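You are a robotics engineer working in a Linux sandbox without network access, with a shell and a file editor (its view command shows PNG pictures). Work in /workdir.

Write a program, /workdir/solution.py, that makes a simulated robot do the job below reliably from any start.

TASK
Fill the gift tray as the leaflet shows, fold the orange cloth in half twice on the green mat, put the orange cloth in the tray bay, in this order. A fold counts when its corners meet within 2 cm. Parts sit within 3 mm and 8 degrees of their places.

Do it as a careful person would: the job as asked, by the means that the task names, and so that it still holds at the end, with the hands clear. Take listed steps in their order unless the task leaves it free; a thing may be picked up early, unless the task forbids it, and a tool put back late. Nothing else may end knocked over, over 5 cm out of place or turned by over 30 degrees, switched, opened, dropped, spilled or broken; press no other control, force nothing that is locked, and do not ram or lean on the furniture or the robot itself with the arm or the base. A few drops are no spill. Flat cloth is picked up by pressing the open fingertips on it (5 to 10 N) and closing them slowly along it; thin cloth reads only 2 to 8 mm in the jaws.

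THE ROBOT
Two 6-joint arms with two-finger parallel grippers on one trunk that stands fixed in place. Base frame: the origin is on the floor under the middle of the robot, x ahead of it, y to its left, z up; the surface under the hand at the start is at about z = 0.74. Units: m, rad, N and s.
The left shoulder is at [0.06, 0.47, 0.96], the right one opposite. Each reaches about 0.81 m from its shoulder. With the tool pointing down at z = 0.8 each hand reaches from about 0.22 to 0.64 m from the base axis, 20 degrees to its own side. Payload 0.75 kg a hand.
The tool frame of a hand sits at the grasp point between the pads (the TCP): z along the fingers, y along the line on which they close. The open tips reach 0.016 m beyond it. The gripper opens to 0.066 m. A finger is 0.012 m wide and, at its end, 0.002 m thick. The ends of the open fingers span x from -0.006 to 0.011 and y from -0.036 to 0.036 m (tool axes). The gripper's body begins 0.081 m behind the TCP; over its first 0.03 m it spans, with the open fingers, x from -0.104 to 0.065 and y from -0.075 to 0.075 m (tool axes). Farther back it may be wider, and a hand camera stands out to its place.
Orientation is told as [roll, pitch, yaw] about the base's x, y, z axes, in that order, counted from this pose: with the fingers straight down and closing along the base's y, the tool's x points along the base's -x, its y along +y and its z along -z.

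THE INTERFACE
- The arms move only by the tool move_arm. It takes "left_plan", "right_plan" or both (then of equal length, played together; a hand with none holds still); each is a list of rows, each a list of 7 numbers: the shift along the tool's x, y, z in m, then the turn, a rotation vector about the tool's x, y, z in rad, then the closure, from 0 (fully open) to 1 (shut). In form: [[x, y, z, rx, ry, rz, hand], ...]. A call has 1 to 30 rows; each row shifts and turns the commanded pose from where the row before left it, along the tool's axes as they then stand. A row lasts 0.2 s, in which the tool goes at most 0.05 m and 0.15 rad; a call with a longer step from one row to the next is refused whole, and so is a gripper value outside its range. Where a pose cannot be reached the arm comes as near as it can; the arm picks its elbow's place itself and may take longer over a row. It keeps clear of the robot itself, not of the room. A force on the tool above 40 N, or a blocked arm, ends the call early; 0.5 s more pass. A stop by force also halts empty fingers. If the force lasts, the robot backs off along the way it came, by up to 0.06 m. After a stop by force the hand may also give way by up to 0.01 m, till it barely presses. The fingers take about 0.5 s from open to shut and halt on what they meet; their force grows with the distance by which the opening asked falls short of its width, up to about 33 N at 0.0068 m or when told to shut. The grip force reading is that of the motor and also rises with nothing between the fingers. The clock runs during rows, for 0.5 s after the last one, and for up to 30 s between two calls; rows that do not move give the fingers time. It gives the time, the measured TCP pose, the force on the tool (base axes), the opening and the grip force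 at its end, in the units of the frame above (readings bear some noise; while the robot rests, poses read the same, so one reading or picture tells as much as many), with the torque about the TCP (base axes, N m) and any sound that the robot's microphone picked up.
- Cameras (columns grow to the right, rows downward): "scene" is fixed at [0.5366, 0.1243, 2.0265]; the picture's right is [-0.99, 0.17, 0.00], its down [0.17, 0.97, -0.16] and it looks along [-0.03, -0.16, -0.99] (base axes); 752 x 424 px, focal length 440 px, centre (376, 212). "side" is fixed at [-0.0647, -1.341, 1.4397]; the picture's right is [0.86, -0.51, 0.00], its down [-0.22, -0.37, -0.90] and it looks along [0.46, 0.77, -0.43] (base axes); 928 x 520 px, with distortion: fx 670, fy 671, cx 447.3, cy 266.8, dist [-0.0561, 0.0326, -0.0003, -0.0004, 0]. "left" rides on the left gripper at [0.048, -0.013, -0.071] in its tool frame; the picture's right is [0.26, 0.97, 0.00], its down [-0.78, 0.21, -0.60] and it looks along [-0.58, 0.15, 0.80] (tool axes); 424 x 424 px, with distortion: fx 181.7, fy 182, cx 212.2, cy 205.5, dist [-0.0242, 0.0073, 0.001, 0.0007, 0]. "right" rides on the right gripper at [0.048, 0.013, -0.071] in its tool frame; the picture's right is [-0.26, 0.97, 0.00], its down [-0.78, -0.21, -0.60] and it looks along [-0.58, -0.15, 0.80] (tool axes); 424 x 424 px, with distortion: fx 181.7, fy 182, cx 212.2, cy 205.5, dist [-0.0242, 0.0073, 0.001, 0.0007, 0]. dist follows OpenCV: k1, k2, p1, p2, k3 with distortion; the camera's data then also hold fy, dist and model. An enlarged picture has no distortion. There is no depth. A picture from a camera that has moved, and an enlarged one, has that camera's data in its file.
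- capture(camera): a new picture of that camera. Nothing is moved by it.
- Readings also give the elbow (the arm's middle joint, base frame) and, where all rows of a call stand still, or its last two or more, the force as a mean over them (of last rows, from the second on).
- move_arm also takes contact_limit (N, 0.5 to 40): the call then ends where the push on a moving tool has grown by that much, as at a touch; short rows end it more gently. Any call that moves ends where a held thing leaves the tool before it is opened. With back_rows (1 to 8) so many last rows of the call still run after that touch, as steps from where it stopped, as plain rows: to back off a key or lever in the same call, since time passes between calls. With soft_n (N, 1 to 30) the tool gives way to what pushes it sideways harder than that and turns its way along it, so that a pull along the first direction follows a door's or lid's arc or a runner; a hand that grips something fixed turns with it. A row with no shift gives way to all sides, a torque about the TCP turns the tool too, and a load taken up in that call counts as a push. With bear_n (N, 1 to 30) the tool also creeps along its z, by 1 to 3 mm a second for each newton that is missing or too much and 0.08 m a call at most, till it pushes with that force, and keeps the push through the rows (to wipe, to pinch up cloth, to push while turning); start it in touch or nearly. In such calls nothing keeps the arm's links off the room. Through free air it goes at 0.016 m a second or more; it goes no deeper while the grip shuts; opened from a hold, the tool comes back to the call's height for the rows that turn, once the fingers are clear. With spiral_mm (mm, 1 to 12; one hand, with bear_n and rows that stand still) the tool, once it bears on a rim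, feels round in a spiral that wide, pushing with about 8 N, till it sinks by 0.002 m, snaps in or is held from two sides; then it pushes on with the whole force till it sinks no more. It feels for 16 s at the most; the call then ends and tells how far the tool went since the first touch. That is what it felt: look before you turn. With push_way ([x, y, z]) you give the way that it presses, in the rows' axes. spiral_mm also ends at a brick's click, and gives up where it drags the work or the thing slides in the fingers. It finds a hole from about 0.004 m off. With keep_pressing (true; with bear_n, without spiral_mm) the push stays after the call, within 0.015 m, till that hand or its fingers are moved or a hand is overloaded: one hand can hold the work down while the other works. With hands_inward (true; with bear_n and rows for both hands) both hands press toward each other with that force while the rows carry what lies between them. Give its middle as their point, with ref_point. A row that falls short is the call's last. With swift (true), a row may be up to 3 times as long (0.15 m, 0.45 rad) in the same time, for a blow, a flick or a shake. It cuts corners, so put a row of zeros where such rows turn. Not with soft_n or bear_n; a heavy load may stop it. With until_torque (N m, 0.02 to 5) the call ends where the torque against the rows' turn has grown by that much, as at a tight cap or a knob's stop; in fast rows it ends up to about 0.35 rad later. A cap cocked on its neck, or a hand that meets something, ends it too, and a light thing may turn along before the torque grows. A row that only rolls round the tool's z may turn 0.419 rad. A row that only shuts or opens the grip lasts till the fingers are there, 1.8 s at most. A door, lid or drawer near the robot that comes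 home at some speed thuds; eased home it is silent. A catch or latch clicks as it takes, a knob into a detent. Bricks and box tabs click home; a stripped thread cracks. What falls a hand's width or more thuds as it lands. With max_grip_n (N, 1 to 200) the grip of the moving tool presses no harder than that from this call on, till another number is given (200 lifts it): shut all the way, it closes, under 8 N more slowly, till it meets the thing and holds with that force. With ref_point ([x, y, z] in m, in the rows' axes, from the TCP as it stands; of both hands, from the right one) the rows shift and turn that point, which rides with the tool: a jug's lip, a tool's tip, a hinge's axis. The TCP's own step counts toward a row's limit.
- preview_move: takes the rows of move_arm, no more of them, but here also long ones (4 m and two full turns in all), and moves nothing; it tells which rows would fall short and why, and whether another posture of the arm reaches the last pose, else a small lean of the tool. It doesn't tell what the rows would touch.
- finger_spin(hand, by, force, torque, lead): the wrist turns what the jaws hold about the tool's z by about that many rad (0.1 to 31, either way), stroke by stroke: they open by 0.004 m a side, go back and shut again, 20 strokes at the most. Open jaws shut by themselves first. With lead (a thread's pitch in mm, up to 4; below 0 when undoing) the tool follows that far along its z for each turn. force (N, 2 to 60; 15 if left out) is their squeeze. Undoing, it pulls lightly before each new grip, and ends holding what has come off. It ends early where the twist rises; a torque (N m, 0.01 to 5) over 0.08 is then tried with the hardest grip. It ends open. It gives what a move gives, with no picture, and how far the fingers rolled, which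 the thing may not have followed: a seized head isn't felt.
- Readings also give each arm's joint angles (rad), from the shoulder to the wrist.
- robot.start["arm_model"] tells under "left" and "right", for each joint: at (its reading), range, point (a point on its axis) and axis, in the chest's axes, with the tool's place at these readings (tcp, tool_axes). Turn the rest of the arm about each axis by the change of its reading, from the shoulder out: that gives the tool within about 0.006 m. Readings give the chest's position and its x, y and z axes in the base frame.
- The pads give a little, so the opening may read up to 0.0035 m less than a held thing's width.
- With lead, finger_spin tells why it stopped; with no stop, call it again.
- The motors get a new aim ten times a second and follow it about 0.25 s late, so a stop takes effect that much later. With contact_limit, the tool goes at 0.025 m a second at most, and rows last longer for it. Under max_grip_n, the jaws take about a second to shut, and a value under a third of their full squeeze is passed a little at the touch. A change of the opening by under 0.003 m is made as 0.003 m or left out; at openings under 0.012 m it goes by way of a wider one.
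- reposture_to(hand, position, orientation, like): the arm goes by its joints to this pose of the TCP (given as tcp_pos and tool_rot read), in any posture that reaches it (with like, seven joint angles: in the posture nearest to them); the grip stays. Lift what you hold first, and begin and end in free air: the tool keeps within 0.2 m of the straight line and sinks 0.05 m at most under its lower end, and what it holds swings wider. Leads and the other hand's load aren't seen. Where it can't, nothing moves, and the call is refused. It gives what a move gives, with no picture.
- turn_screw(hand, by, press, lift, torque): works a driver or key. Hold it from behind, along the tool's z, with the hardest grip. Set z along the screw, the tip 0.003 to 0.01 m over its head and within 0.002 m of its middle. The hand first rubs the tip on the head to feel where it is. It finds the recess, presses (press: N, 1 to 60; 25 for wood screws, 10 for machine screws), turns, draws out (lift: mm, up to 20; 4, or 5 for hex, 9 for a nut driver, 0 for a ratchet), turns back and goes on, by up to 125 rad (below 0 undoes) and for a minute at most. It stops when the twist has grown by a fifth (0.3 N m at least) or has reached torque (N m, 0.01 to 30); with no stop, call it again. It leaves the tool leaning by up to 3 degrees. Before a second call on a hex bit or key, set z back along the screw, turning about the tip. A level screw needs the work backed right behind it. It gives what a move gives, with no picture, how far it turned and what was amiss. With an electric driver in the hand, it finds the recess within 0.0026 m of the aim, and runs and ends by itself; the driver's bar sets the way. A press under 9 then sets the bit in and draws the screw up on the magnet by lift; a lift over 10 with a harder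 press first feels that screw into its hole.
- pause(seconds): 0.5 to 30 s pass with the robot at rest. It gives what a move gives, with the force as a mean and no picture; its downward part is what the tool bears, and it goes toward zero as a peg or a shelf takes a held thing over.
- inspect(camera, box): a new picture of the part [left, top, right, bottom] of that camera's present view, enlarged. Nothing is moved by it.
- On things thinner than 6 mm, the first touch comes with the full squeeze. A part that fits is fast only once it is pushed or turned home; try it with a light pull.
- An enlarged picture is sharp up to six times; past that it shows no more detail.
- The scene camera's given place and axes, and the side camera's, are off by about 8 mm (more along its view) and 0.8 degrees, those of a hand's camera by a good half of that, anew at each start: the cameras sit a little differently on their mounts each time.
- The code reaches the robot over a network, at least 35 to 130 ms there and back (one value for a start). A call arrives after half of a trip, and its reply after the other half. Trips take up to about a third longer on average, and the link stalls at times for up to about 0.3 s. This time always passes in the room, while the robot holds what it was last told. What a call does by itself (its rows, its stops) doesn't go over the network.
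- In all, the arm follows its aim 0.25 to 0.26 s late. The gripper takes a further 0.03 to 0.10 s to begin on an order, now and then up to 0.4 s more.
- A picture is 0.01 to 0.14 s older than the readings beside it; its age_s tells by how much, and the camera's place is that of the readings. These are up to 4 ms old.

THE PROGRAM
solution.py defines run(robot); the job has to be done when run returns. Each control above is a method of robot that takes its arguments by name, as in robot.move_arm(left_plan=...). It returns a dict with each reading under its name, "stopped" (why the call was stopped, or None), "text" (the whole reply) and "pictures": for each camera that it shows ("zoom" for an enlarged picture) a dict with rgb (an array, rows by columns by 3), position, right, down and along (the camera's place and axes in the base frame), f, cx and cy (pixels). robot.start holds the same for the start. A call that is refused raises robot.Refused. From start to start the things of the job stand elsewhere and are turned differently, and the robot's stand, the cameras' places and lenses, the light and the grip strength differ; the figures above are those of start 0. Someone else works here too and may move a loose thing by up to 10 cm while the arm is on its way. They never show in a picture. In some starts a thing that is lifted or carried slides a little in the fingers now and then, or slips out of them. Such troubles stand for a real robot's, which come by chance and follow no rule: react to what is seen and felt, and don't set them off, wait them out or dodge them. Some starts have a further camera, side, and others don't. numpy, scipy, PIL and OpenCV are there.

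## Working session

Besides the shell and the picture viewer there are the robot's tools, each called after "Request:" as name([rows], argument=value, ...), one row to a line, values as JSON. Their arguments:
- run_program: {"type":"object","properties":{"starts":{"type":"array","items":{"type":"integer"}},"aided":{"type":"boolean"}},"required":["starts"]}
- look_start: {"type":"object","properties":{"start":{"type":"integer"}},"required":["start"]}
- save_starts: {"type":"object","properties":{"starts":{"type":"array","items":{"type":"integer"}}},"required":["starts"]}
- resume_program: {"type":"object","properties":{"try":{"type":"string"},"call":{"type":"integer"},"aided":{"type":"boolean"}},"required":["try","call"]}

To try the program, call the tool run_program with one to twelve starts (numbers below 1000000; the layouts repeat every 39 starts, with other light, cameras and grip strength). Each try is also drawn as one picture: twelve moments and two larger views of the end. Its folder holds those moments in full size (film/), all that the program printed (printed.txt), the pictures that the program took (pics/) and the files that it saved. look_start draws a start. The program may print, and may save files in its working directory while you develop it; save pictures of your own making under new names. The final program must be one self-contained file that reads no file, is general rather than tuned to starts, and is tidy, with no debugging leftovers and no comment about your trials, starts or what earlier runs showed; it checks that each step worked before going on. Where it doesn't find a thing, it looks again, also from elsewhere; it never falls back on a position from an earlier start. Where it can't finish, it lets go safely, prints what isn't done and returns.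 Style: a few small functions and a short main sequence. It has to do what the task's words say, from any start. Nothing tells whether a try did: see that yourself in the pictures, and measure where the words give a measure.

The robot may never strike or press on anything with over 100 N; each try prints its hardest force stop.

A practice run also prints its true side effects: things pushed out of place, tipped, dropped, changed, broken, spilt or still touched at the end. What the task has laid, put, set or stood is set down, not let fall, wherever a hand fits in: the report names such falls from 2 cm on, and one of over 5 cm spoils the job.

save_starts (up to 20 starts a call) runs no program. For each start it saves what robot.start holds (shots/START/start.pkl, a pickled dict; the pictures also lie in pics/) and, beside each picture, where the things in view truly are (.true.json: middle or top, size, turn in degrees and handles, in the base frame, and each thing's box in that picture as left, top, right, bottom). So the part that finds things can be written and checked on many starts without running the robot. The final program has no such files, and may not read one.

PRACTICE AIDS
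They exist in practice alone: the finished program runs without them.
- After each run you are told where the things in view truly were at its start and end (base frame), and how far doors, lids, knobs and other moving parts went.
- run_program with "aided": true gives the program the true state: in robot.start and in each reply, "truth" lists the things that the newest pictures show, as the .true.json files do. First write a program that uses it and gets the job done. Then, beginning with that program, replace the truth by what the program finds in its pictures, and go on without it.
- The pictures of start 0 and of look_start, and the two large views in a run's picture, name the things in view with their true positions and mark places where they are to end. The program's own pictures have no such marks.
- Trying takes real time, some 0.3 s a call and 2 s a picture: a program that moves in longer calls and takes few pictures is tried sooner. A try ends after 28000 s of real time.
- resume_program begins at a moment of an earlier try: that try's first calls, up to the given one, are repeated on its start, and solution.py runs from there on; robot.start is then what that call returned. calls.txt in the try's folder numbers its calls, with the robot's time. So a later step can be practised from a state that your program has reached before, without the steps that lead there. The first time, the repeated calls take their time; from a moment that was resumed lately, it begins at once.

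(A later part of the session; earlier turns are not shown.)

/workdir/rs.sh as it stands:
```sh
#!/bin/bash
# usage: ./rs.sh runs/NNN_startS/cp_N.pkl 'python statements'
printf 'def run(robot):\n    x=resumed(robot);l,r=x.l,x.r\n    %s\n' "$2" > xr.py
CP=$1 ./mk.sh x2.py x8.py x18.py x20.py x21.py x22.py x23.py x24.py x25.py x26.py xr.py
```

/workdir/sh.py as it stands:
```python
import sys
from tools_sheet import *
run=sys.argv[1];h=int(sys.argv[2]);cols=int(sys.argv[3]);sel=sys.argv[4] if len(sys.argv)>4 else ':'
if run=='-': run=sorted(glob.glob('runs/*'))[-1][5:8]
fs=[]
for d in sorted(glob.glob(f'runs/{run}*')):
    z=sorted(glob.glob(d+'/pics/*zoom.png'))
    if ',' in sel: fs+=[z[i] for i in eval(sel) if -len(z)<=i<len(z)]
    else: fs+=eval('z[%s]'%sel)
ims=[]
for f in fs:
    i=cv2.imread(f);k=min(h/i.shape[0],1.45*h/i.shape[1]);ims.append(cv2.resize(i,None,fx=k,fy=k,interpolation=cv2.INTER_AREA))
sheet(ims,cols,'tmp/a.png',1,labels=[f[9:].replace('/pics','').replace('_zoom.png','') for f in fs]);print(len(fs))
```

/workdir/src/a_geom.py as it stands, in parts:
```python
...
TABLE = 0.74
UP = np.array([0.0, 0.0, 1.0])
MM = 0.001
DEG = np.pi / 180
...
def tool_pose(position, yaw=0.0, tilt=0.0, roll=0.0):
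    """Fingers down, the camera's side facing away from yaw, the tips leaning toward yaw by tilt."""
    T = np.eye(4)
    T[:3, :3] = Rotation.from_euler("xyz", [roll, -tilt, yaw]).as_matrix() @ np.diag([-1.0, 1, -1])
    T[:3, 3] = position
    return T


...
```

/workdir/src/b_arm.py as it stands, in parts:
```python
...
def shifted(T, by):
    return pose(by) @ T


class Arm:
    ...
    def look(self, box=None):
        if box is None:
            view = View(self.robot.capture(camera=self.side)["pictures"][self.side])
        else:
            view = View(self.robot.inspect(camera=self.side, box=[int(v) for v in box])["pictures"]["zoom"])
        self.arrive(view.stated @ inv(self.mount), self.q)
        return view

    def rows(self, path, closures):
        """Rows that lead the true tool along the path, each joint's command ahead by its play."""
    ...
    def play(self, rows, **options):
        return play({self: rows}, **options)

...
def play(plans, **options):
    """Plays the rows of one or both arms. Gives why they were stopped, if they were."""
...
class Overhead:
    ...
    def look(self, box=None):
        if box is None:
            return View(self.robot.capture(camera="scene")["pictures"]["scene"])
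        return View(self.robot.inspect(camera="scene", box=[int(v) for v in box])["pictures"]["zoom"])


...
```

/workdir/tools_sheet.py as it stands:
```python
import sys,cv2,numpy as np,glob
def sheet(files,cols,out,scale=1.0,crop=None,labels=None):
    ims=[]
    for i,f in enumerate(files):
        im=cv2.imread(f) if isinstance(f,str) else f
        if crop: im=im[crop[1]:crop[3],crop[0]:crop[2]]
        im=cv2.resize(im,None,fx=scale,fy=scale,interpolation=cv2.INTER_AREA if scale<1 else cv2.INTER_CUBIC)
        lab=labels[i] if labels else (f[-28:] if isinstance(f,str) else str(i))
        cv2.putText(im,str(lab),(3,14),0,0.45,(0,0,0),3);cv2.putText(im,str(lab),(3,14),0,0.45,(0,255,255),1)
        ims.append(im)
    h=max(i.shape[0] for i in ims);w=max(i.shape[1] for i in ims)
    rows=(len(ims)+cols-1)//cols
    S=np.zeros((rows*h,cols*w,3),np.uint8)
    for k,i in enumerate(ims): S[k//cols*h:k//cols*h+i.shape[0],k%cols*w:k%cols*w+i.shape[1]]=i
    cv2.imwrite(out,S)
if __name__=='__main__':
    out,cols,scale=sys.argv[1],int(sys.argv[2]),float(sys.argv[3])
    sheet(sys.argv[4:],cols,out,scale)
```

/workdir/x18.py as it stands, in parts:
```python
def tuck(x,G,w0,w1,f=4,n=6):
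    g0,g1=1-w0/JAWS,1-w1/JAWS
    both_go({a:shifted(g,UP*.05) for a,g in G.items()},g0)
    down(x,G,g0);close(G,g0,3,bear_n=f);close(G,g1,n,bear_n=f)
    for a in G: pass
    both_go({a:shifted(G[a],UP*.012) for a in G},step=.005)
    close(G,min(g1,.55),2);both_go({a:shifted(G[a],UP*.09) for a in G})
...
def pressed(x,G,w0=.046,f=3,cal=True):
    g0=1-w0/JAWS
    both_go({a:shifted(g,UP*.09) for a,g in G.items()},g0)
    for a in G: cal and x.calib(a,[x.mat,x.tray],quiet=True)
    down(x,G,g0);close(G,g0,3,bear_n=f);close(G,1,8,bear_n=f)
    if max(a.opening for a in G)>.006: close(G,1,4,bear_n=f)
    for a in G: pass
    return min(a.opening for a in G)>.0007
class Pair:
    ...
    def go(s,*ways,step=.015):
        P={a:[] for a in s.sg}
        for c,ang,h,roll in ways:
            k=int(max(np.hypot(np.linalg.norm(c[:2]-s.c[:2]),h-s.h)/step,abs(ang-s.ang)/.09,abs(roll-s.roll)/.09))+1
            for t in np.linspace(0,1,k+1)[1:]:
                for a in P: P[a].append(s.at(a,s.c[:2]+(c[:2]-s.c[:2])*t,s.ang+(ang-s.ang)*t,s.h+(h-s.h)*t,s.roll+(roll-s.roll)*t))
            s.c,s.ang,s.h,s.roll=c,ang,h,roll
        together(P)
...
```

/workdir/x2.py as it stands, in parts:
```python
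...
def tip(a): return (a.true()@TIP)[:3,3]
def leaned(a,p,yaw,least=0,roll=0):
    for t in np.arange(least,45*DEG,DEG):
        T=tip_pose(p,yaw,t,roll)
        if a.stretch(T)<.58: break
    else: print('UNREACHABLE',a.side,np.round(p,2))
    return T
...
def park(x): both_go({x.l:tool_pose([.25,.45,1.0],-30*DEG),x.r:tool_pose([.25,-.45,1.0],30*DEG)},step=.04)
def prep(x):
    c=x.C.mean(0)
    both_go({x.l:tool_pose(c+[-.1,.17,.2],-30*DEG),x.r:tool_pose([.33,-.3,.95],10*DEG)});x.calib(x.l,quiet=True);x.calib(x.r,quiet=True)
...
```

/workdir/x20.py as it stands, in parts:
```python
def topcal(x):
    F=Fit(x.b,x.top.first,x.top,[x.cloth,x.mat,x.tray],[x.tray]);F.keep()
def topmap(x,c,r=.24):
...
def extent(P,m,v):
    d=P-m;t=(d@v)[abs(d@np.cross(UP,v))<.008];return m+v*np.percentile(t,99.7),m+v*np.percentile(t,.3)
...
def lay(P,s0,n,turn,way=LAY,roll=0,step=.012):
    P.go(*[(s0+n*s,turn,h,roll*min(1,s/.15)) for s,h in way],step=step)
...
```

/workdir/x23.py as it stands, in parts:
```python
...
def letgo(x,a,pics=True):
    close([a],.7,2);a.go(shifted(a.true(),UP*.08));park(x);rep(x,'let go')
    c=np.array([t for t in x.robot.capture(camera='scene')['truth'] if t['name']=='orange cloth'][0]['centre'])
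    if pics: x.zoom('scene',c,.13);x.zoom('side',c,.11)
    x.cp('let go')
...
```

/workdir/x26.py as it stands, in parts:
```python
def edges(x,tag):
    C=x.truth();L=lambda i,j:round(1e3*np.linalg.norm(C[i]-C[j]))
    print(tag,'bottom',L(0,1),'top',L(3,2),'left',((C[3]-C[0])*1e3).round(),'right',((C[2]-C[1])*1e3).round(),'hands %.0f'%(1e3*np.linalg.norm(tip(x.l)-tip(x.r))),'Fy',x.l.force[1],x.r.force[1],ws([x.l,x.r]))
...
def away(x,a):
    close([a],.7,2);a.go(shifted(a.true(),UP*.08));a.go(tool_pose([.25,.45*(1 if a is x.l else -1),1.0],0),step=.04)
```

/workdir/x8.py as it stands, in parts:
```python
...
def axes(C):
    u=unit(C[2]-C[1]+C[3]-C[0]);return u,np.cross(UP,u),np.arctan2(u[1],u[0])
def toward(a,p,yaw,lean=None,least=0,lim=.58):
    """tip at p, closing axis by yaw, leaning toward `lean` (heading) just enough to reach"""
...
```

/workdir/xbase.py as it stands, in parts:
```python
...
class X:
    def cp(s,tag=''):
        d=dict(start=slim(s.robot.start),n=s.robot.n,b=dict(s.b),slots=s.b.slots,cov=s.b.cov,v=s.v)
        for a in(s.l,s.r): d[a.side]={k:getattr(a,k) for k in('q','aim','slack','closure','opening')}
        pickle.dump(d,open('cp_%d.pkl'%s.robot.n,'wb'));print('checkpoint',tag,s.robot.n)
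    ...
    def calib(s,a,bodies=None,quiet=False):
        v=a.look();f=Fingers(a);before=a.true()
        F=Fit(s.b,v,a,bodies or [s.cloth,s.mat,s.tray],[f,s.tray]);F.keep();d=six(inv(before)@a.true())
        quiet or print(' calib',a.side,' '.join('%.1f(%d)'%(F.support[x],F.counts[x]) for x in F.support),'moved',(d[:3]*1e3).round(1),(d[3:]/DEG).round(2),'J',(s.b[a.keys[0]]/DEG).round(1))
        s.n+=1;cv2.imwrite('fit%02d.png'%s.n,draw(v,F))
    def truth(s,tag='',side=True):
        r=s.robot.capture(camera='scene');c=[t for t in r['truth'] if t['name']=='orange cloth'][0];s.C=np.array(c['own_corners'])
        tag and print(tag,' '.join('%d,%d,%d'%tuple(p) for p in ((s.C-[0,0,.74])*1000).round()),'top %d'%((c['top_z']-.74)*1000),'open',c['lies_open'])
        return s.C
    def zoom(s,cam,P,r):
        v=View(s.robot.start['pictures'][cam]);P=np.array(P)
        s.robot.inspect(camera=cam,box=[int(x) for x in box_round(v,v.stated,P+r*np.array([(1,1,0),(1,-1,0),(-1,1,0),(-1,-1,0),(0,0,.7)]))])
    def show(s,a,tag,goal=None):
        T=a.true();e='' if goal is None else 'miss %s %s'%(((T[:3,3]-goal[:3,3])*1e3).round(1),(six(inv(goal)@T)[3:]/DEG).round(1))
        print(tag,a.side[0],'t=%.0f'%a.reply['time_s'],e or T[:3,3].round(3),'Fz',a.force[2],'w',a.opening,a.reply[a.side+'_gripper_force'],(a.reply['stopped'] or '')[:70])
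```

Request:
run_program(starts=[30,20,27,15], aided=true)

```text
start 30: the program ran to its end; ended at 76 s after 47 calls; force stops 0; side effects: none; picture: runs/052_start30/film.png
truly, at the start (base frame, m): incense stand middle [0.526, -0.207, 0.757], turned -169.0 degrees; blue powder jar middle [0.605, -0.418, 0.765], turned 145.0 degrees; brass bell middle [0.572, -0.301, 0.779], turned 139.0 degrees; green powder jar middle [0.358, -0.265, 0.765], turned -14.0 degrees; brass candlestick middle [0.279, -0.298, 0.763], turned -128.0 degrees; white candle middle [0.461, -0.225, 0.765], turned -2.0 degrees; stubby incense stick middle [0.427, -0.302, 0.758], turned 3.0 degrees; orange cloth middle [0.439, 0.009, 0.742], its own corners [[0.257, 0.16, 0.74], [0.282, -0.168, 0.74], [0.621, -0.144, 0.74], [0.596, 0.185, 0.74]], 100% lying open; green mat top [0.547, -0.18, 0.74], turned -90.0 degrees; tray bay top [0.365, -0.485, 0.745], turned -90.0 degrees; red-lined gift tray middle [0.396, -0.485, 0.752], turned -90.0 degrees; leaflet middle [0.768, -0.468, 0.873], turned -82.0 degrees
truly, at the end (base frame, m): incense stand middle [0.526, -0.207, 0.757], turned -169.0 degrees; blue powder jar middle [0.605, -0.418, 0.765], turned 145.0 degrees; brass bell middle [0.572, -0.301, 0.779], turned 139.0 degrees; green powder jar middle [0.358, -0.265, 0.765], turned -14.0 degrees; brass candlestick middle [0.279, -0.298, 0.763], turned -128.0 degrees; white candle middle [0.461, -0.225, 0.765], turned -2.0 degrees; stubby incense stick middle [0.427, -0.302, 0.758], turned 3.0 degrees; orange cloth middle [0.381, 0.031, 0.744], its own corners [[0.46, -0.041, 0.74], [0.448, -0.055, 0.74], [0.45, -0.066, 0.741], [0.457, -0.029, 0.741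]], 25% lying open; green mat top [0.547, -0.18, 0.74], turned -90.0 degrees; tray bay top [0.365, -0.485, 0.745], turned -90.0 degrees; floor fan vanes middle [0.447, 0.684, 0.99], turned to 0.0 degrees (shut 0.0, open 180.0); red-lined gift tray middle [0.396, -0.485, 0.752], turned -90.0 degrees
truly, parts that move: floor fan vanes turns from 0 (shut) to 180 (open) degrees: 0 at the start, 0 to 0 on the way, 0 at the end
pinched bottom 340 top 340 left [283.  20.   0.] right [271.  19.   0.] hands 290 Fy -2.8 -1.2 1.5 1.8
checkpoint pinched 26
   laid bottom 337 top 339 left [ 6. -3.  0.] right [ 6. -5.  1.] hands 286 Fy -1.4 11.4 1.5 1.5
checkpoint laid 29
(90, 0, 40, 0) bottom 450,-54 (6,7,1) (44,-294,17) (51,-300,17) max 311
(150, 0, 40, 0) bottom 450,-54 (5,9,1) (58,-96,0) (63,-92,0) max 118
(180, 0, 12, 0) bottom 448,-55 (2,11,1) (9,-28,1) (12,-19,1) max 40
let go bottom 448,-55 (2,11,1) (9,-26,1) (12,-14,0) max 38
checkpoint let go 47

start 20: the program ran to its end; ended at 71 s after 47 calls; force stops 0; side effects: none; picture: runs/052_start20/film.png
truly, at the start (base frame, m): incense stand middle [0.441, -0.216, 0.757], turned 123.0 degrees; blue powder jar middle [0.556, -0.294, 0.765], turned 106.0 degrees; brass bell middle [0.447, -0.288, 0.779], turned -110.0 degrees; green powder jar middle [0.585, -0.22, 0.765], turned -39.0 degrees; brass candlestick middle [0.362, -0.216, 0.763], turned 79.0 degrees; white candle middle [0.36, -0.303, 0.765], turned -97.0 degrees; stubby incense stick middle [0.3, -0.198, 0.758], turned -62.0 degrees; orange cloth middle [0.436, 0.045, 0.742], its own corners [[0.227, 0.156, 0.74], [0.318, -0.161, 0.74], [0.645, -0.068, 0.74], [0.554, 0.25, 0.74]], 100% lying open; green mat top [0.547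, -0.18, 0.74], turned -90.0 degrees; tray bay top [0.365, -0.485, 0.745], turned -90.0 degrees; red-lined gift tray middle [0.396, -0.485, 0.752], turned -90.0 degrees
truly, at the end (base frame, m): incense stand middle [0.441, -0.216, 0.757], turned 123.0 degrees; blue powder jar middle [0.556, -0.294, 0.765], turned 106.0 degrees; brass bell middle [0.447, -0.288, 0.779], turned -110.0 degrees; green powder jar middle [0.585, -0.22, 0.765], turned -39.0 degrees; brass candlestick middle [0.362, -0.216, 0.763], turned 79.0 degrees; white candle middle [0.36, -0.303, 0.765], turned -97.0 degrees; stubby incense stick middle [0.3, -0.198, 0.758], turned -62.0 degrees; orange cloth middle [0.383, 0.032, 0.746], its own corners [[0.463, -0.04, 0.752], [0.449, -0.054, 0.74], [0.449, -0.059, 0.757], [0.463, -0.026, 0.745]], 25% lying open; green mat top [0.547, -0.18, 0.74], turned -90.0 degrees; tray bay top [0.365, -0.485, 0.745], turned -90.0 degrees; floor fan vanes middle [0.447, 0.684, 0.99], turned to 0.0 degrees (shut 0.0, open 180.0); red-lined gift tray middle [0.396, -0.485, 0.752], turned -90.0 degrees
truly, parts that move: floor fan vanes turns from 0 (shut) to 180 (open) degrees: 0 at the start, 0 to 0 on the way, 0 at the end
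pinched bottom 339 top 339 left [266.  80.   0.] right [275.  83.   0.] hands 290 Fy 2.1 0.2 1.6 1.6
checkpoint pinched 26
   laid bottom 339 top 338 left [ 7. -2.  0.] right [14. -1.  0.] hands 283 Fy -1.1 11.7 1.6 1.6
checkpoint laid 29
(90, 0, 40, 0) bottom 452,-51 (14,3,0) (37,-298,23) (46,-301,24) max 307
(150, 0, 40, 0) bottom 452,-52 (13,4,0) (63,-99,0) (65,-92,0) max 117
(180, 0, 12, 0) bottom 449,-54 (-10,6,26) (11,-33,6) (9,-22,10) max 49
let go bottom 449,-54 (0,5,17) (14,-28,5) (14,-14,12) max 38
checkpoint let go 47

start 27: the program ran to its end; ended at 86 s after 47 calls; force stops 0; side effects: none; picture: runs/052_start27/film.png
truly, at the start (base frame, m): incense stand middle [0.525, -0.314, 0.757], turned -153.0 degrees; blue powder jar middle [0.499, -0.257, 0.765], turned -121.0 degrees; brass bell middle [0.665, -0.249, 0.779], turned 115.0 degrees; green powder jar middle [0.668, -0.36, 0.765], turned 100.0 degrees; brass candlestick middle [0.395, -0.237, 0.763], turned -125.0 degrees; white candle middle [0.453, -0.316, 0.765], turned 129.0 degrees; stubby incense stick middle [0.568, -0.272, 0.758], turned 13.0 degrees; orange cloth middle [0.486, 0.018, 0.742], its own corners [[0.305, 0.17, 0.74], [0.327, -0.158, 0.74], [0.667, -0.136, 0.74], [0.644, 0.193, 0.74]], 100% lying open; green mat top [0.597, -0.18, 0.74], turned -90.0 degrees; tray bay top [0.415, -0.485, 0.745], turned -90.0 degrees; red-lined gift tray middle [0.446, -0.485, 0.752], turned -90.0 degrees
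truly, at the end (base frame, m): incense stand middle [0.525, -0.314, 0.757], turned -153.0 degrees; blue powder jar middle [0.499, -0.257, 0.765], turned -121.0 degrees; brass bell middle [0.665, -0.249, 0.779], turned 115.0 degrees; green powder jar middle [0.668, -0.36, 0.765], turned 100.0 degrees; brass candlestick middle [0.395, -0.237, 0.763], turned -125.0 degrees; white candle middle [0.453, -0.316, 0.765], turned 129.0 degrees; stubby incense stick middle [0.568, -0.272, 0.758], turned 13.0 degrees; orange cloth middle [0.379, 0.03, 0.746], its own corners [[0.455, -0.043, 0.741], [0.448, -0.056, 0.74], [0.447, -0.071, 0.74], [0.458, -0.032, 0.741]], 26% lying open; green mat top [0.597, -0.18, 0.74], turned -90.0 degrees; tray bay top [0.415, -0.485, 0.745], turned -90.0 degrees; red-lined gift tray middle [0.446, -0.485, 0.752], turned -90.0 degrees; floor fan vanes middle [0.497, 0.684, 0.99], turned to 0.0 degrees (shut 0.0, open 180.0)
truly, parts that move: floor fan vanes turns from 0 (shut) to 180 (open) degrees: 0 at the start, 0 to 0 on the way, 0 at the end
pinched bottom 339 top 339 left [274.   8.   0.] right [272.   8.   0.] hands 288 Fy -0.2 -0.4 1.7 1.7
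checkpoint pinched 26
   laid bottom 338 top 340 left [ 8. -6.  0.] right [ 5. -8.  1.] hands 286 Fy -1.3 12.3 1.7 1.7
checkpoint laid 29
(90, 0, 40, 0) bottom 450,-54 (5,11,1) (34,-300,24) (44,-300,26) max 314
(150, 0, 40, 0) bottom 450,-55 (3,13,1) (62,-104,0) (64,-95,0) max 131
(180, 0, 12, 0) bottom 448,-56 (-1,15,0) (10,-25,1) (6,-15,1) max 41
let go bottom 448,-56 (-1,15,0) (10,-24,1) (7,-13,1) max 41
checkpoint let go 47

start 15: the program ran to its end; ended at 68 s after 47 calls; force stops 0; side effects: none; picture: runs/052_start15/film.png
truly, at the start (base frame, m): incense stand middle [0.546, -0.187, 0.757], turned 12.0 degrees; blue powder jar middle [0.389, -0.192, 0.765], turned -138.0 degrees; brass bell middle [0.647, -0.26, 0.779], turned -146.0 degrees; green powder jar middle [0.542, -0.258, 0.765], turned -66.0 degrees; brass candlestick middle [0.369, -0.274, 0.763], turned 18.0 degrees; white candle middle [0.29, -0.215, 0.765], turned 85.0 degrees; stubby incense stick middle [0.472, -0.289, 0.758], turned -131.0 degrees; orange cloth middle [0.448, 0.077, 0.742], its own corners [[0.265, 0.227, 0.74], [0.292, -0.102, 0.74], [0.631, -0.074, 0.74], [0.603, 0.255, 0.74]], 100% lying open; green mat top [0.597, -0.13, 0.74], turned -90.0 degrees; tray bay top [0.415, -0.435, 0.745], turned -90.0 degrees; red-lined gift tray middle [0.446, -0.435, 0.752], turned -90.0 degrees
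truly, at the end (base frame, m): incense stand middle [0.546, -0.187, 0.757], turned 12.0 degrees; blue powder jar middle [0.389, -0.192, 0.765], turned -138.0 degrees; brass bell middle [0.647, -0.26, 0.779], turned -146.0 degrees; green powder jar middle [0.542, -0.258, 0.765], turned -66.0 degrees; brass candlestick middle [0.369, -0.274, 0.763], turned 18.0 degrees; white candle middle [0.29, -0.215, 0.765], turned 85.0 degrees; stubby incense stick middle [0.472, -0.289, 0.758], turned -131.0 degrees; orange cloth middle [0.382, 0.032, 0.748], its own corners [[0.47, -0.025, 0.755], [0.448, -0.059, 0.747], [0.427, -0.074, 0.74], [0.466, -0.008, 0.749]], 26% lying open; green mat top [0.597, -0.13, 0.74], turned -90.0 degrees; tray bay top [0.415, -0.435, 0.745], turned -90.0 degrees; red-lined gift tray middle [0.446, -0.435, 0.752], turned -90.0 degrees; floor fan vanes middle [0.497, 0.735, 0.99], turned to 0.0 degrees (shut 0.0, open 180.0)
truly, parts that move: floor fan vanes turns from 0 (shut) to 180 (open) degrees: 0 at the start, 0 to 0 on the way, 0 at the end
pinched bottom 340 top 340 left [304.  14.   0.] right [275.  12.   0.] hands 291 Fy 1.6 0.4 1.7 1.7
checkpoint pinched 26
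   laid bottom 336 top 339 left [ 1. -5.  1.] right [-1. -8. 19.] hands 283 Fy -0.7 13.1 1.7 1.7
checkpoint laid 29
(90, 0, 40, 0) bottom 452,-57 (1,9,8) (35,-306,19) (46,-315,19) max 327
(150, 0, 40, 0) bottom 453,-57 (-2,11,0) (61,-117,0) (72,-111,1) max 143
(180, 0, 12, 0) bottom 446,-59 (-24,14,-4) (18,-53,10) (22,-42,18) max 80
let go bottom 448,-59 (-21,15,-7) (18,-51,2) (22,-34,8) max 77
checkpoint let go 47
```

```bash
cd /workdir && python3 sh.py - 240 6 "-3:"
```

```text
12
```

View /workdir/tmp/a.png

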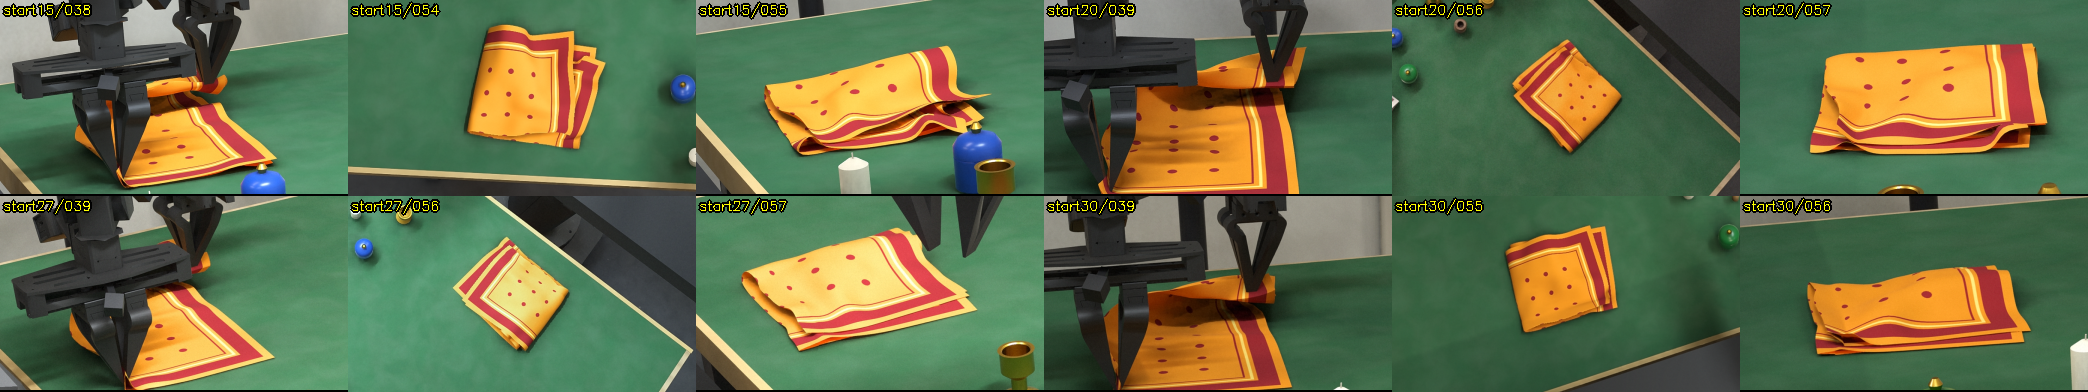

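```bash
cd /workdir && cat > x27.py <<'EOF'
XS,YS=.45,.02
LAY2=[(0,.158),(.05,.125),(.115,.07),(.17,.02),(.19,.006)]
def grip2(x):
    l,r=x.l,x.r;topcal(x);C=x.truth();u,v,yaw=axes(C);c=C.mean(0);c[2]=TABLE
    g=leaned(l,c+v*.02,yaw-90*DEG);l.go(shifted(g,UP*.09));x.calib(l,quiet=True)
    tuck(x,{l:g},.05,.008);park(x);C=x.truth();C[:,2]=TABLE
    A,B=extent(topmap(x,c),C.mean(0),v)
    G={l:leaned(l,A-v*.022,yaw-90*DEG),r:leaned(r,B+v*.022,yaw+90*DEG)}
    pressed(x,G,.042,2);x.v['ins']=(A-tip(l))@v+(tip(r)-B)@v;x.cp('pinched')
def hang2(x,taut=-.003,way=LAY2,skew=0):
    P=Pair(x);P.half=(.34-x.v['ins'])/2+taut
    turn=90*DEG;n=np.array([1.,0,0]);s0=np.array([XS,YS,0])-n*way[-1][0]
    P.go((P.c,P.ang,.06,0),(P.c*.5+s0*.5,P.ang,.19,0),(s0,turn,.19,0),step=.025)
    lay(P,s0,n,turn,way);edges(x,'   laid');x.v['ends']=[tip(x.l),tip(x.r)];x.v['sw']=(0,0,.006,0)
def fin_pose(x,an,dr,h,ld):
    A,B=(np.r_[p[:2],TABLE] for p in x.v['ends']);O=(A+B)/2;R=np.linalg.norm(A-B)/2;rr=np.sqrt((R+dr)**2-(h-.008)**2)
    return toward(x.r,O+rr*np.array([-np.sin(an),-np.cos(an),0])+UP*h,90*DEG-an-ld)
def sw4(x,*ways,tag=True):
    a=x.r;path=[]
    for w in ways:
        w=np.array([w[0]*DEG,w[1]*MM,w[2]*MM,w[3]*DEG]);s=np.array(x.v['sw'])
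        k=int(max(np.linalg.norm((w-s)[:3]*(.145,1,1))/.011,abs(w[0]+w[3]-s[0]-s[3])/.09))+1
        path+=[fin_pose(x,*(s+(w-s)*t)) for t in np.linspace(0,1,k+1)[1:]]
        x.v['sw']=tuple(w)
    a.play(a.rows(path,1))
    if a.reply['stopped']: print(a.reply['stopped'][:100])
    if tag: rep(x,str(ways[-1]))
def rep(x,tag,a=None):
    C=x.truth();d=(C-C[3])*1e3
    print(tag,'bottom %d,%d'%tuple(C[3,:2]*1e3),' '.join('(%d,%d,%d)'%(*d[i].round(),) for i in (0,1,2)),'max',round(1e3*max(np.linalg.norm(a-b) for a in C for b in C)))
EOF
sed -i 's/x26.py xr.py/x26.py x27.py xr.py/' rs.sh
cat > xr.py <<'EOF'
def run(robot):
    x=X(robot);l,r=x.l,x.r;prep(x);grip2(x);hang2(x);x.cp('laid')
    sw4(x,(18,0,40,0),(90,0,40,0));away(x,l);x.cp('90');x.zoom('side',[.36,YS,.76],.15);sw4(x,(120,0,70,0));sw4(x,(140,0,80,0));x.cp('140')
    l.go(tool_pose([.22,.3,.87],-70*DEG));l.robot.capture(camera='left');l.look([60,0,360,300])
    sw4(x,(162,0,45,0),(180,0,25,0));x.show(r,'end');letgo(x,r)
EOF
cat > mk2.sh <<'EOF'
./mk.sh x2.py x8.py x18.py x20.py x21.py x22.py x23.py x24.py x25.py x26.py x27.py xr.py
EOF
chmod +x mk2.sh; ./mk2.sh
```

```text
(no output)
```

Request:
run_program(starts=[30,20,27], aided=true)

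```text
start 30: the program ran to its end; ended at 75 s after 49 calls; force stops 0; side effects: none; picture: runs/053_start30/film.png
truly, at the start (base frame, m): incense stand middle [0.526, -0.207, 0.757], turned -169.0 degrees; blue powder jar middle [0.605, -0.418, 0.765], turned 145.0 degrees; brass bell middle [0.572, -0.301, 0.779], turned 139.0 degrees; green powder jar middle [0.358, -0.265, 0.765], turned -14.0 degrees; brass candlestick middle [0.279, -0.298, 0.763], turned -128.0 degrees; white candle middle [0.461, -0.225, 0.765], turned -2.0 degrees; stubby incense stick middle [0.427, -0.302, 0.758], turned 3.0 degrees; orange cloth middle [0.439, 0.009, 0.742], its own corners [[0.257, 0.16, 0.74], [0.282, -0.168, 0.74], [0.621, -0.144, 0.74], [0.596, 0.185, 0.74]], 100% lying open; green mat top [0.547, -0.18, 0.74], turned -90.0 degrees; tray bay top [0.365, -0.485, 0.745], turned -90.0 degrees; red-lined gift tray middle [0.396, -0.485, 0.752], turned -90.0 degrees; leaflet middle [0.768, -0.468, 0.873], turned -82.0 degrees
truly, at the end (base frame, m): incense stand middle [0.526, -0.207, 0.757], turned -169.0 degrees; blue powder jar middle [0.605, -0.418, 0.765], turned 145.0 degrees; brass bell middle [0.572, -0.301, 0.779], turned 139.0 degrees; green powder jar middle [0.358, -0.265, 0.765], turned -14.0 degrees; brass candlestick middle [0.279, -0.298, 0.763], turned -128.0 degrees; white candle middle [0.461, -0.225, 0.765], turned -2.0 degrees; stubby incense stick middle [0.427, -0.302, 0.758], turned 3.0 degrees; orange cloth middle [0.397, 0.119, 0.747], its own corners [[0.317, 0.189, 0.741], [0.344, 0.213, 0.74], [0.321, 0.209, 0.74], [0.317, 0.191, 0.74]], 24% lying open; green mat top [0.547, -0.18, 0.74], turned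 -90.0 degrees; tray bay top [0.365, -0.485, 0.745], turned -90.0 degrees; floor fan vanes middle [0.447, 0.684, 0.99], turned to 0.0 degrees (shut 0.0, open 180.0); red-lined gift tray middle [0.396, -0.485, 0.752], turned -90.0 degrees
truly, parts that move: floor fan vanes turns from 0 (shut) to 180 (open) degrees: 0 at the start, 0 to 0 on the way, 0 at the end
checkpoint pinched 24
   laid bottom 337 top 339 left [ 3.  1. -4.] right [-7. -1. -1.] hands 294 Fy 6.6 -7.8 1.5 1.5
checkpoint laid 27
(90, 0, 40, 0) bottom 315,189 (-4,-3,0) (-31,-282,4) (-42,-301,9) max 304
checkpoint 90 32
(120, 0, 70, 0) bottom 315,189 (-3,-2,0) (-61,-169,0) (-75,-185,0) max 200
(140, 0, 80, 0) bottom 315,190 (-2,-3,0) (-40,-82,1) (-59,-96,0) max 113
checkpoint 140 37
(180, 0, 25, 0) bottom 317,191 (1,-2,1) (24,18,5) (2,15,6) max 31
end r t=67 [0.446 0.151 0.781] Fz 3.8 w 0.0018 33.5 
let go bottom 317,191 (0,-2,1) (27,22,0) (4,18,0) max 36
checkpoint let go 49

start 20: the program ran to its end; ended at 81 s after 49 calls; force stops 0; side effects: none; picture: runs/053_start20/film.png
truly, at the start (base frame, m): incense stand middle [0.441, -0.216, 0.757], turned 123.0 degrees; blue powder jar middle [0.556, -0.294, 0.765], turned 106.0 degrees; brass bell middle [0.447, -0.288, 0.779], turned -110.0 degrees; green powder jar middle [0.585, -0.22, 0.765], turned -39.0 degrees; brass candlestick middle [0.362, -0.216, 0.763], turned 79.0 degrees; white candle middle [0.36, -0.303, 0.765], turned -97.0 degrees; stubby incense stick middle [0.3, -0.198, 0.758], turned -62.0 degrees; orange cloth middle [0.436, 0.045, 0.742], its own corners [[0.227, 0.156, 0.74], [0.318, -0.161, 0.74], [0.645, -0.068, 0.74], [0.554, 0.25, 0.74]], 100% lying open; green mat top [0.547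, -0.18, 0.74], turned -90.0 degrees; tray bay top [0.365, -0.485, 0.745], turned -90.0 degrees; red-lined gift tray middle [0.396, -0.485, 0.752], turned -90.0 degrees
truly, at the end (base frame, m): incense stand middle [0.441, -0.216, 0.757], turned 123.0 degrees; blue powder jar middle [0.556, -0.294, 0.765], turned 106.0 degrees; brass bell middle [0.447, -0.288, 0.779], turned -110.0 degrees; green powder jar middle [0.585, -0.22, 0.765], turned -39.0 degrees; brass candlestick middle [0.362, -0.216, 0.763], turned 79.0 degrees; white candle middle [0.36, -0.303, 0.765], turned -97.0 degrees; stubby incense stick middle [0.3, -0.198, 0.758], turned -62.0 degrees; orange cloth middle [0.39, 0.115, 0.748], its own corners [[0.325, 0.198, 0.741], [0.321, 0.186, 0.741], [0.309, 0.195, 0.74], [0.321, 0.193, 0.74]], 24% lying open; green mat top [0.547, -0.18, 0.74], turned -90.0 degrees; tray bay top [0.365, -0.485, 0.745], turned -90.0 degrees; floor fan vanes middle [0.447, 0.684, 0.99], turned to 0.0 degrees (shut 0.0, open 180.0); red-lined gift tray middle [0.396, -0.485, 0.752], turned -90.0 degrees
truly, parts that move: floor fan vanes turns from 0 (shut) to 180 (open) degrees: 0 at the start, 0 to 0 on the way, 0 at the end
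checkpoint pinched 24
   laid bottom 338 top 335 left [-2. -3. -2.] right [-8.  0. -1.] hands 282 Fy 6.5 -8.0 1.6 1.6
checkpoint laid 27
(90, 0, 40, 0) bottom 319,191 (-1,2,1) (-46,-288,11) (-55,-300,17) max 307
checkpoint 90 32
(120, 0, 70, 0) bottom 320,191 (0,4,1) (-71,-165,0) (-83,-174,0) max 196
(140, 0, 80, 0) bottom 320,191 (0,4,1) (-51,-98,0) (-62,-102,0) max 123
checkpoint 140 37
(180, 0, 25, 0) bottom 321,192 (3,6,1) (0,-15,7) (-9,-12,6) max 22
end r t=73 [0.444 0.147 0.785] Fz 3.0 w 0.0016 23.4 
let go bottom 321,193 (4,5,1) (0,-7,1) (-12,2,0) max 16
checkpoint let go 49

start 27: the program ran to its end; ended at 83 s after 49 calls; force stops 0; side effects: none; picture: runs/053_start27/film.png
truly, at the start (base frame, m): incense stand middle [0.525, -0.314, 0.757], turned -153.0 degrees; blue powder jar middle [0.499, -0.257, 0.765], turned -121.0 degrees; brass bell middle [0.665, -0.249, 0.779], turned 115.0 degrees; green powder jar middle [0.668, -0.36, 0.765], turned 100.0 degrees; brass candlestick middle [0.395, -0.237, 0.763], turned -125.0 degrees; white candle middle [0.453, -0.316, 0.765], turned 129.0 degrees; stubby incense stick middle [0.568, -0.272, 0.758], turned 13.0 degrees; orange cloth middle [0.486, 0.018, 0.742], its own corners [[0.305, 0.17, 0.74], [0.327, -0.158, 0.74], [0.667, -0.136, 0.74], [0.644, 0.193, 0.74]], 100% lying open; green mat top [0.597, -0.18, 0.74], turned -90.0 degrees; tray bay top [0.415, -0.485, 0.745], turned -90.0 degrees; red-lined gift tray middle [0.446, -0.485, 0.752], turned -90.0 degrees
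truly, at the end (base frame, m): incense stand middle [0.525, -0.314, 0.757], turned -153.0 degrees; blue powder jar middle [0.499, -0.257, 0.765], turned -121.0 degrees; brass bell middle [0.665, -0.249, 0.779], turned 115.0 degrees; green powder jar middle [0.668, -0.36, 0.765], turned 100.0 degrees; brass candlestick middle [0.395, -0.237, 0.763], turned -125.0 degrees; white candle middle [0.453, -0.316, 0.765], turned 129.0 degrees; stubby incense stick middle [0.568, -0.272, 0.758], turned 13.0 degrees; orange cloth middle [0.398, 0.114, 0.749], its own corners [[0.33, 0.195, 0.741], [0.324, 0.166, 0.741], [0.324, 0.2, 0.741], [0.323, 0.188, 0.74]], 22% lying open; green mat top [0.597, -0.18, 0.74], turned -90.0 degrees; tray bay top [0.415, -0.485, 0.745], turned -90.0 degrees; floor fan vanes middle [0.497, 0.684, 0.99], turned to 0.0 degrees (shut 0.0, open 180.0); red-lined gift tray middle [0.446, -0.485, 0.752], turned -90.0 degrees
truly, parts that move: floor fan vanes turns from 0 (shut) to 180 (open) degrees: 0 at the start, 0 to 0 on the way, 0 at the end
checkpoint pinched 24
   laid bottom 338 top 336 left [-4. -7. -1.] right [ 0. -5. -1.] hands 282 Fy 6.2 -8.5 1.7 1.7
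checkpoint laid 27
(90, 0, 40, 0) bottom 322,187 (2,6,1) (-42,-273,0) (-49,-294,2) max 304
checkpoint 90 32
(120, 0, 70, 0) bottom 322,187 (3,7,1) (-69,-170,0) (-82,-180,0) max 205
(140, 0, 80, 0) bottom 322,188 (4,6,1) (-47,-106,0) (-62,-99,1) max 124
checkpoint 140 37
(180, 0, 25, 0) bottom 323,188 (7,8,0) (2,-20,1) (5,10,1) max 30
end r t=75 [0.447 0.15  0.781] Fz 1.9 w 0.0019 33.2 
let go bottom 323,188 (7,7,1) (1,-22,1) (1,12,1) max 34
checkpoint let go 49
```

```bash
cd /workdir && python3 sh.py - 300 4 "-4:"
```

```text
12
```

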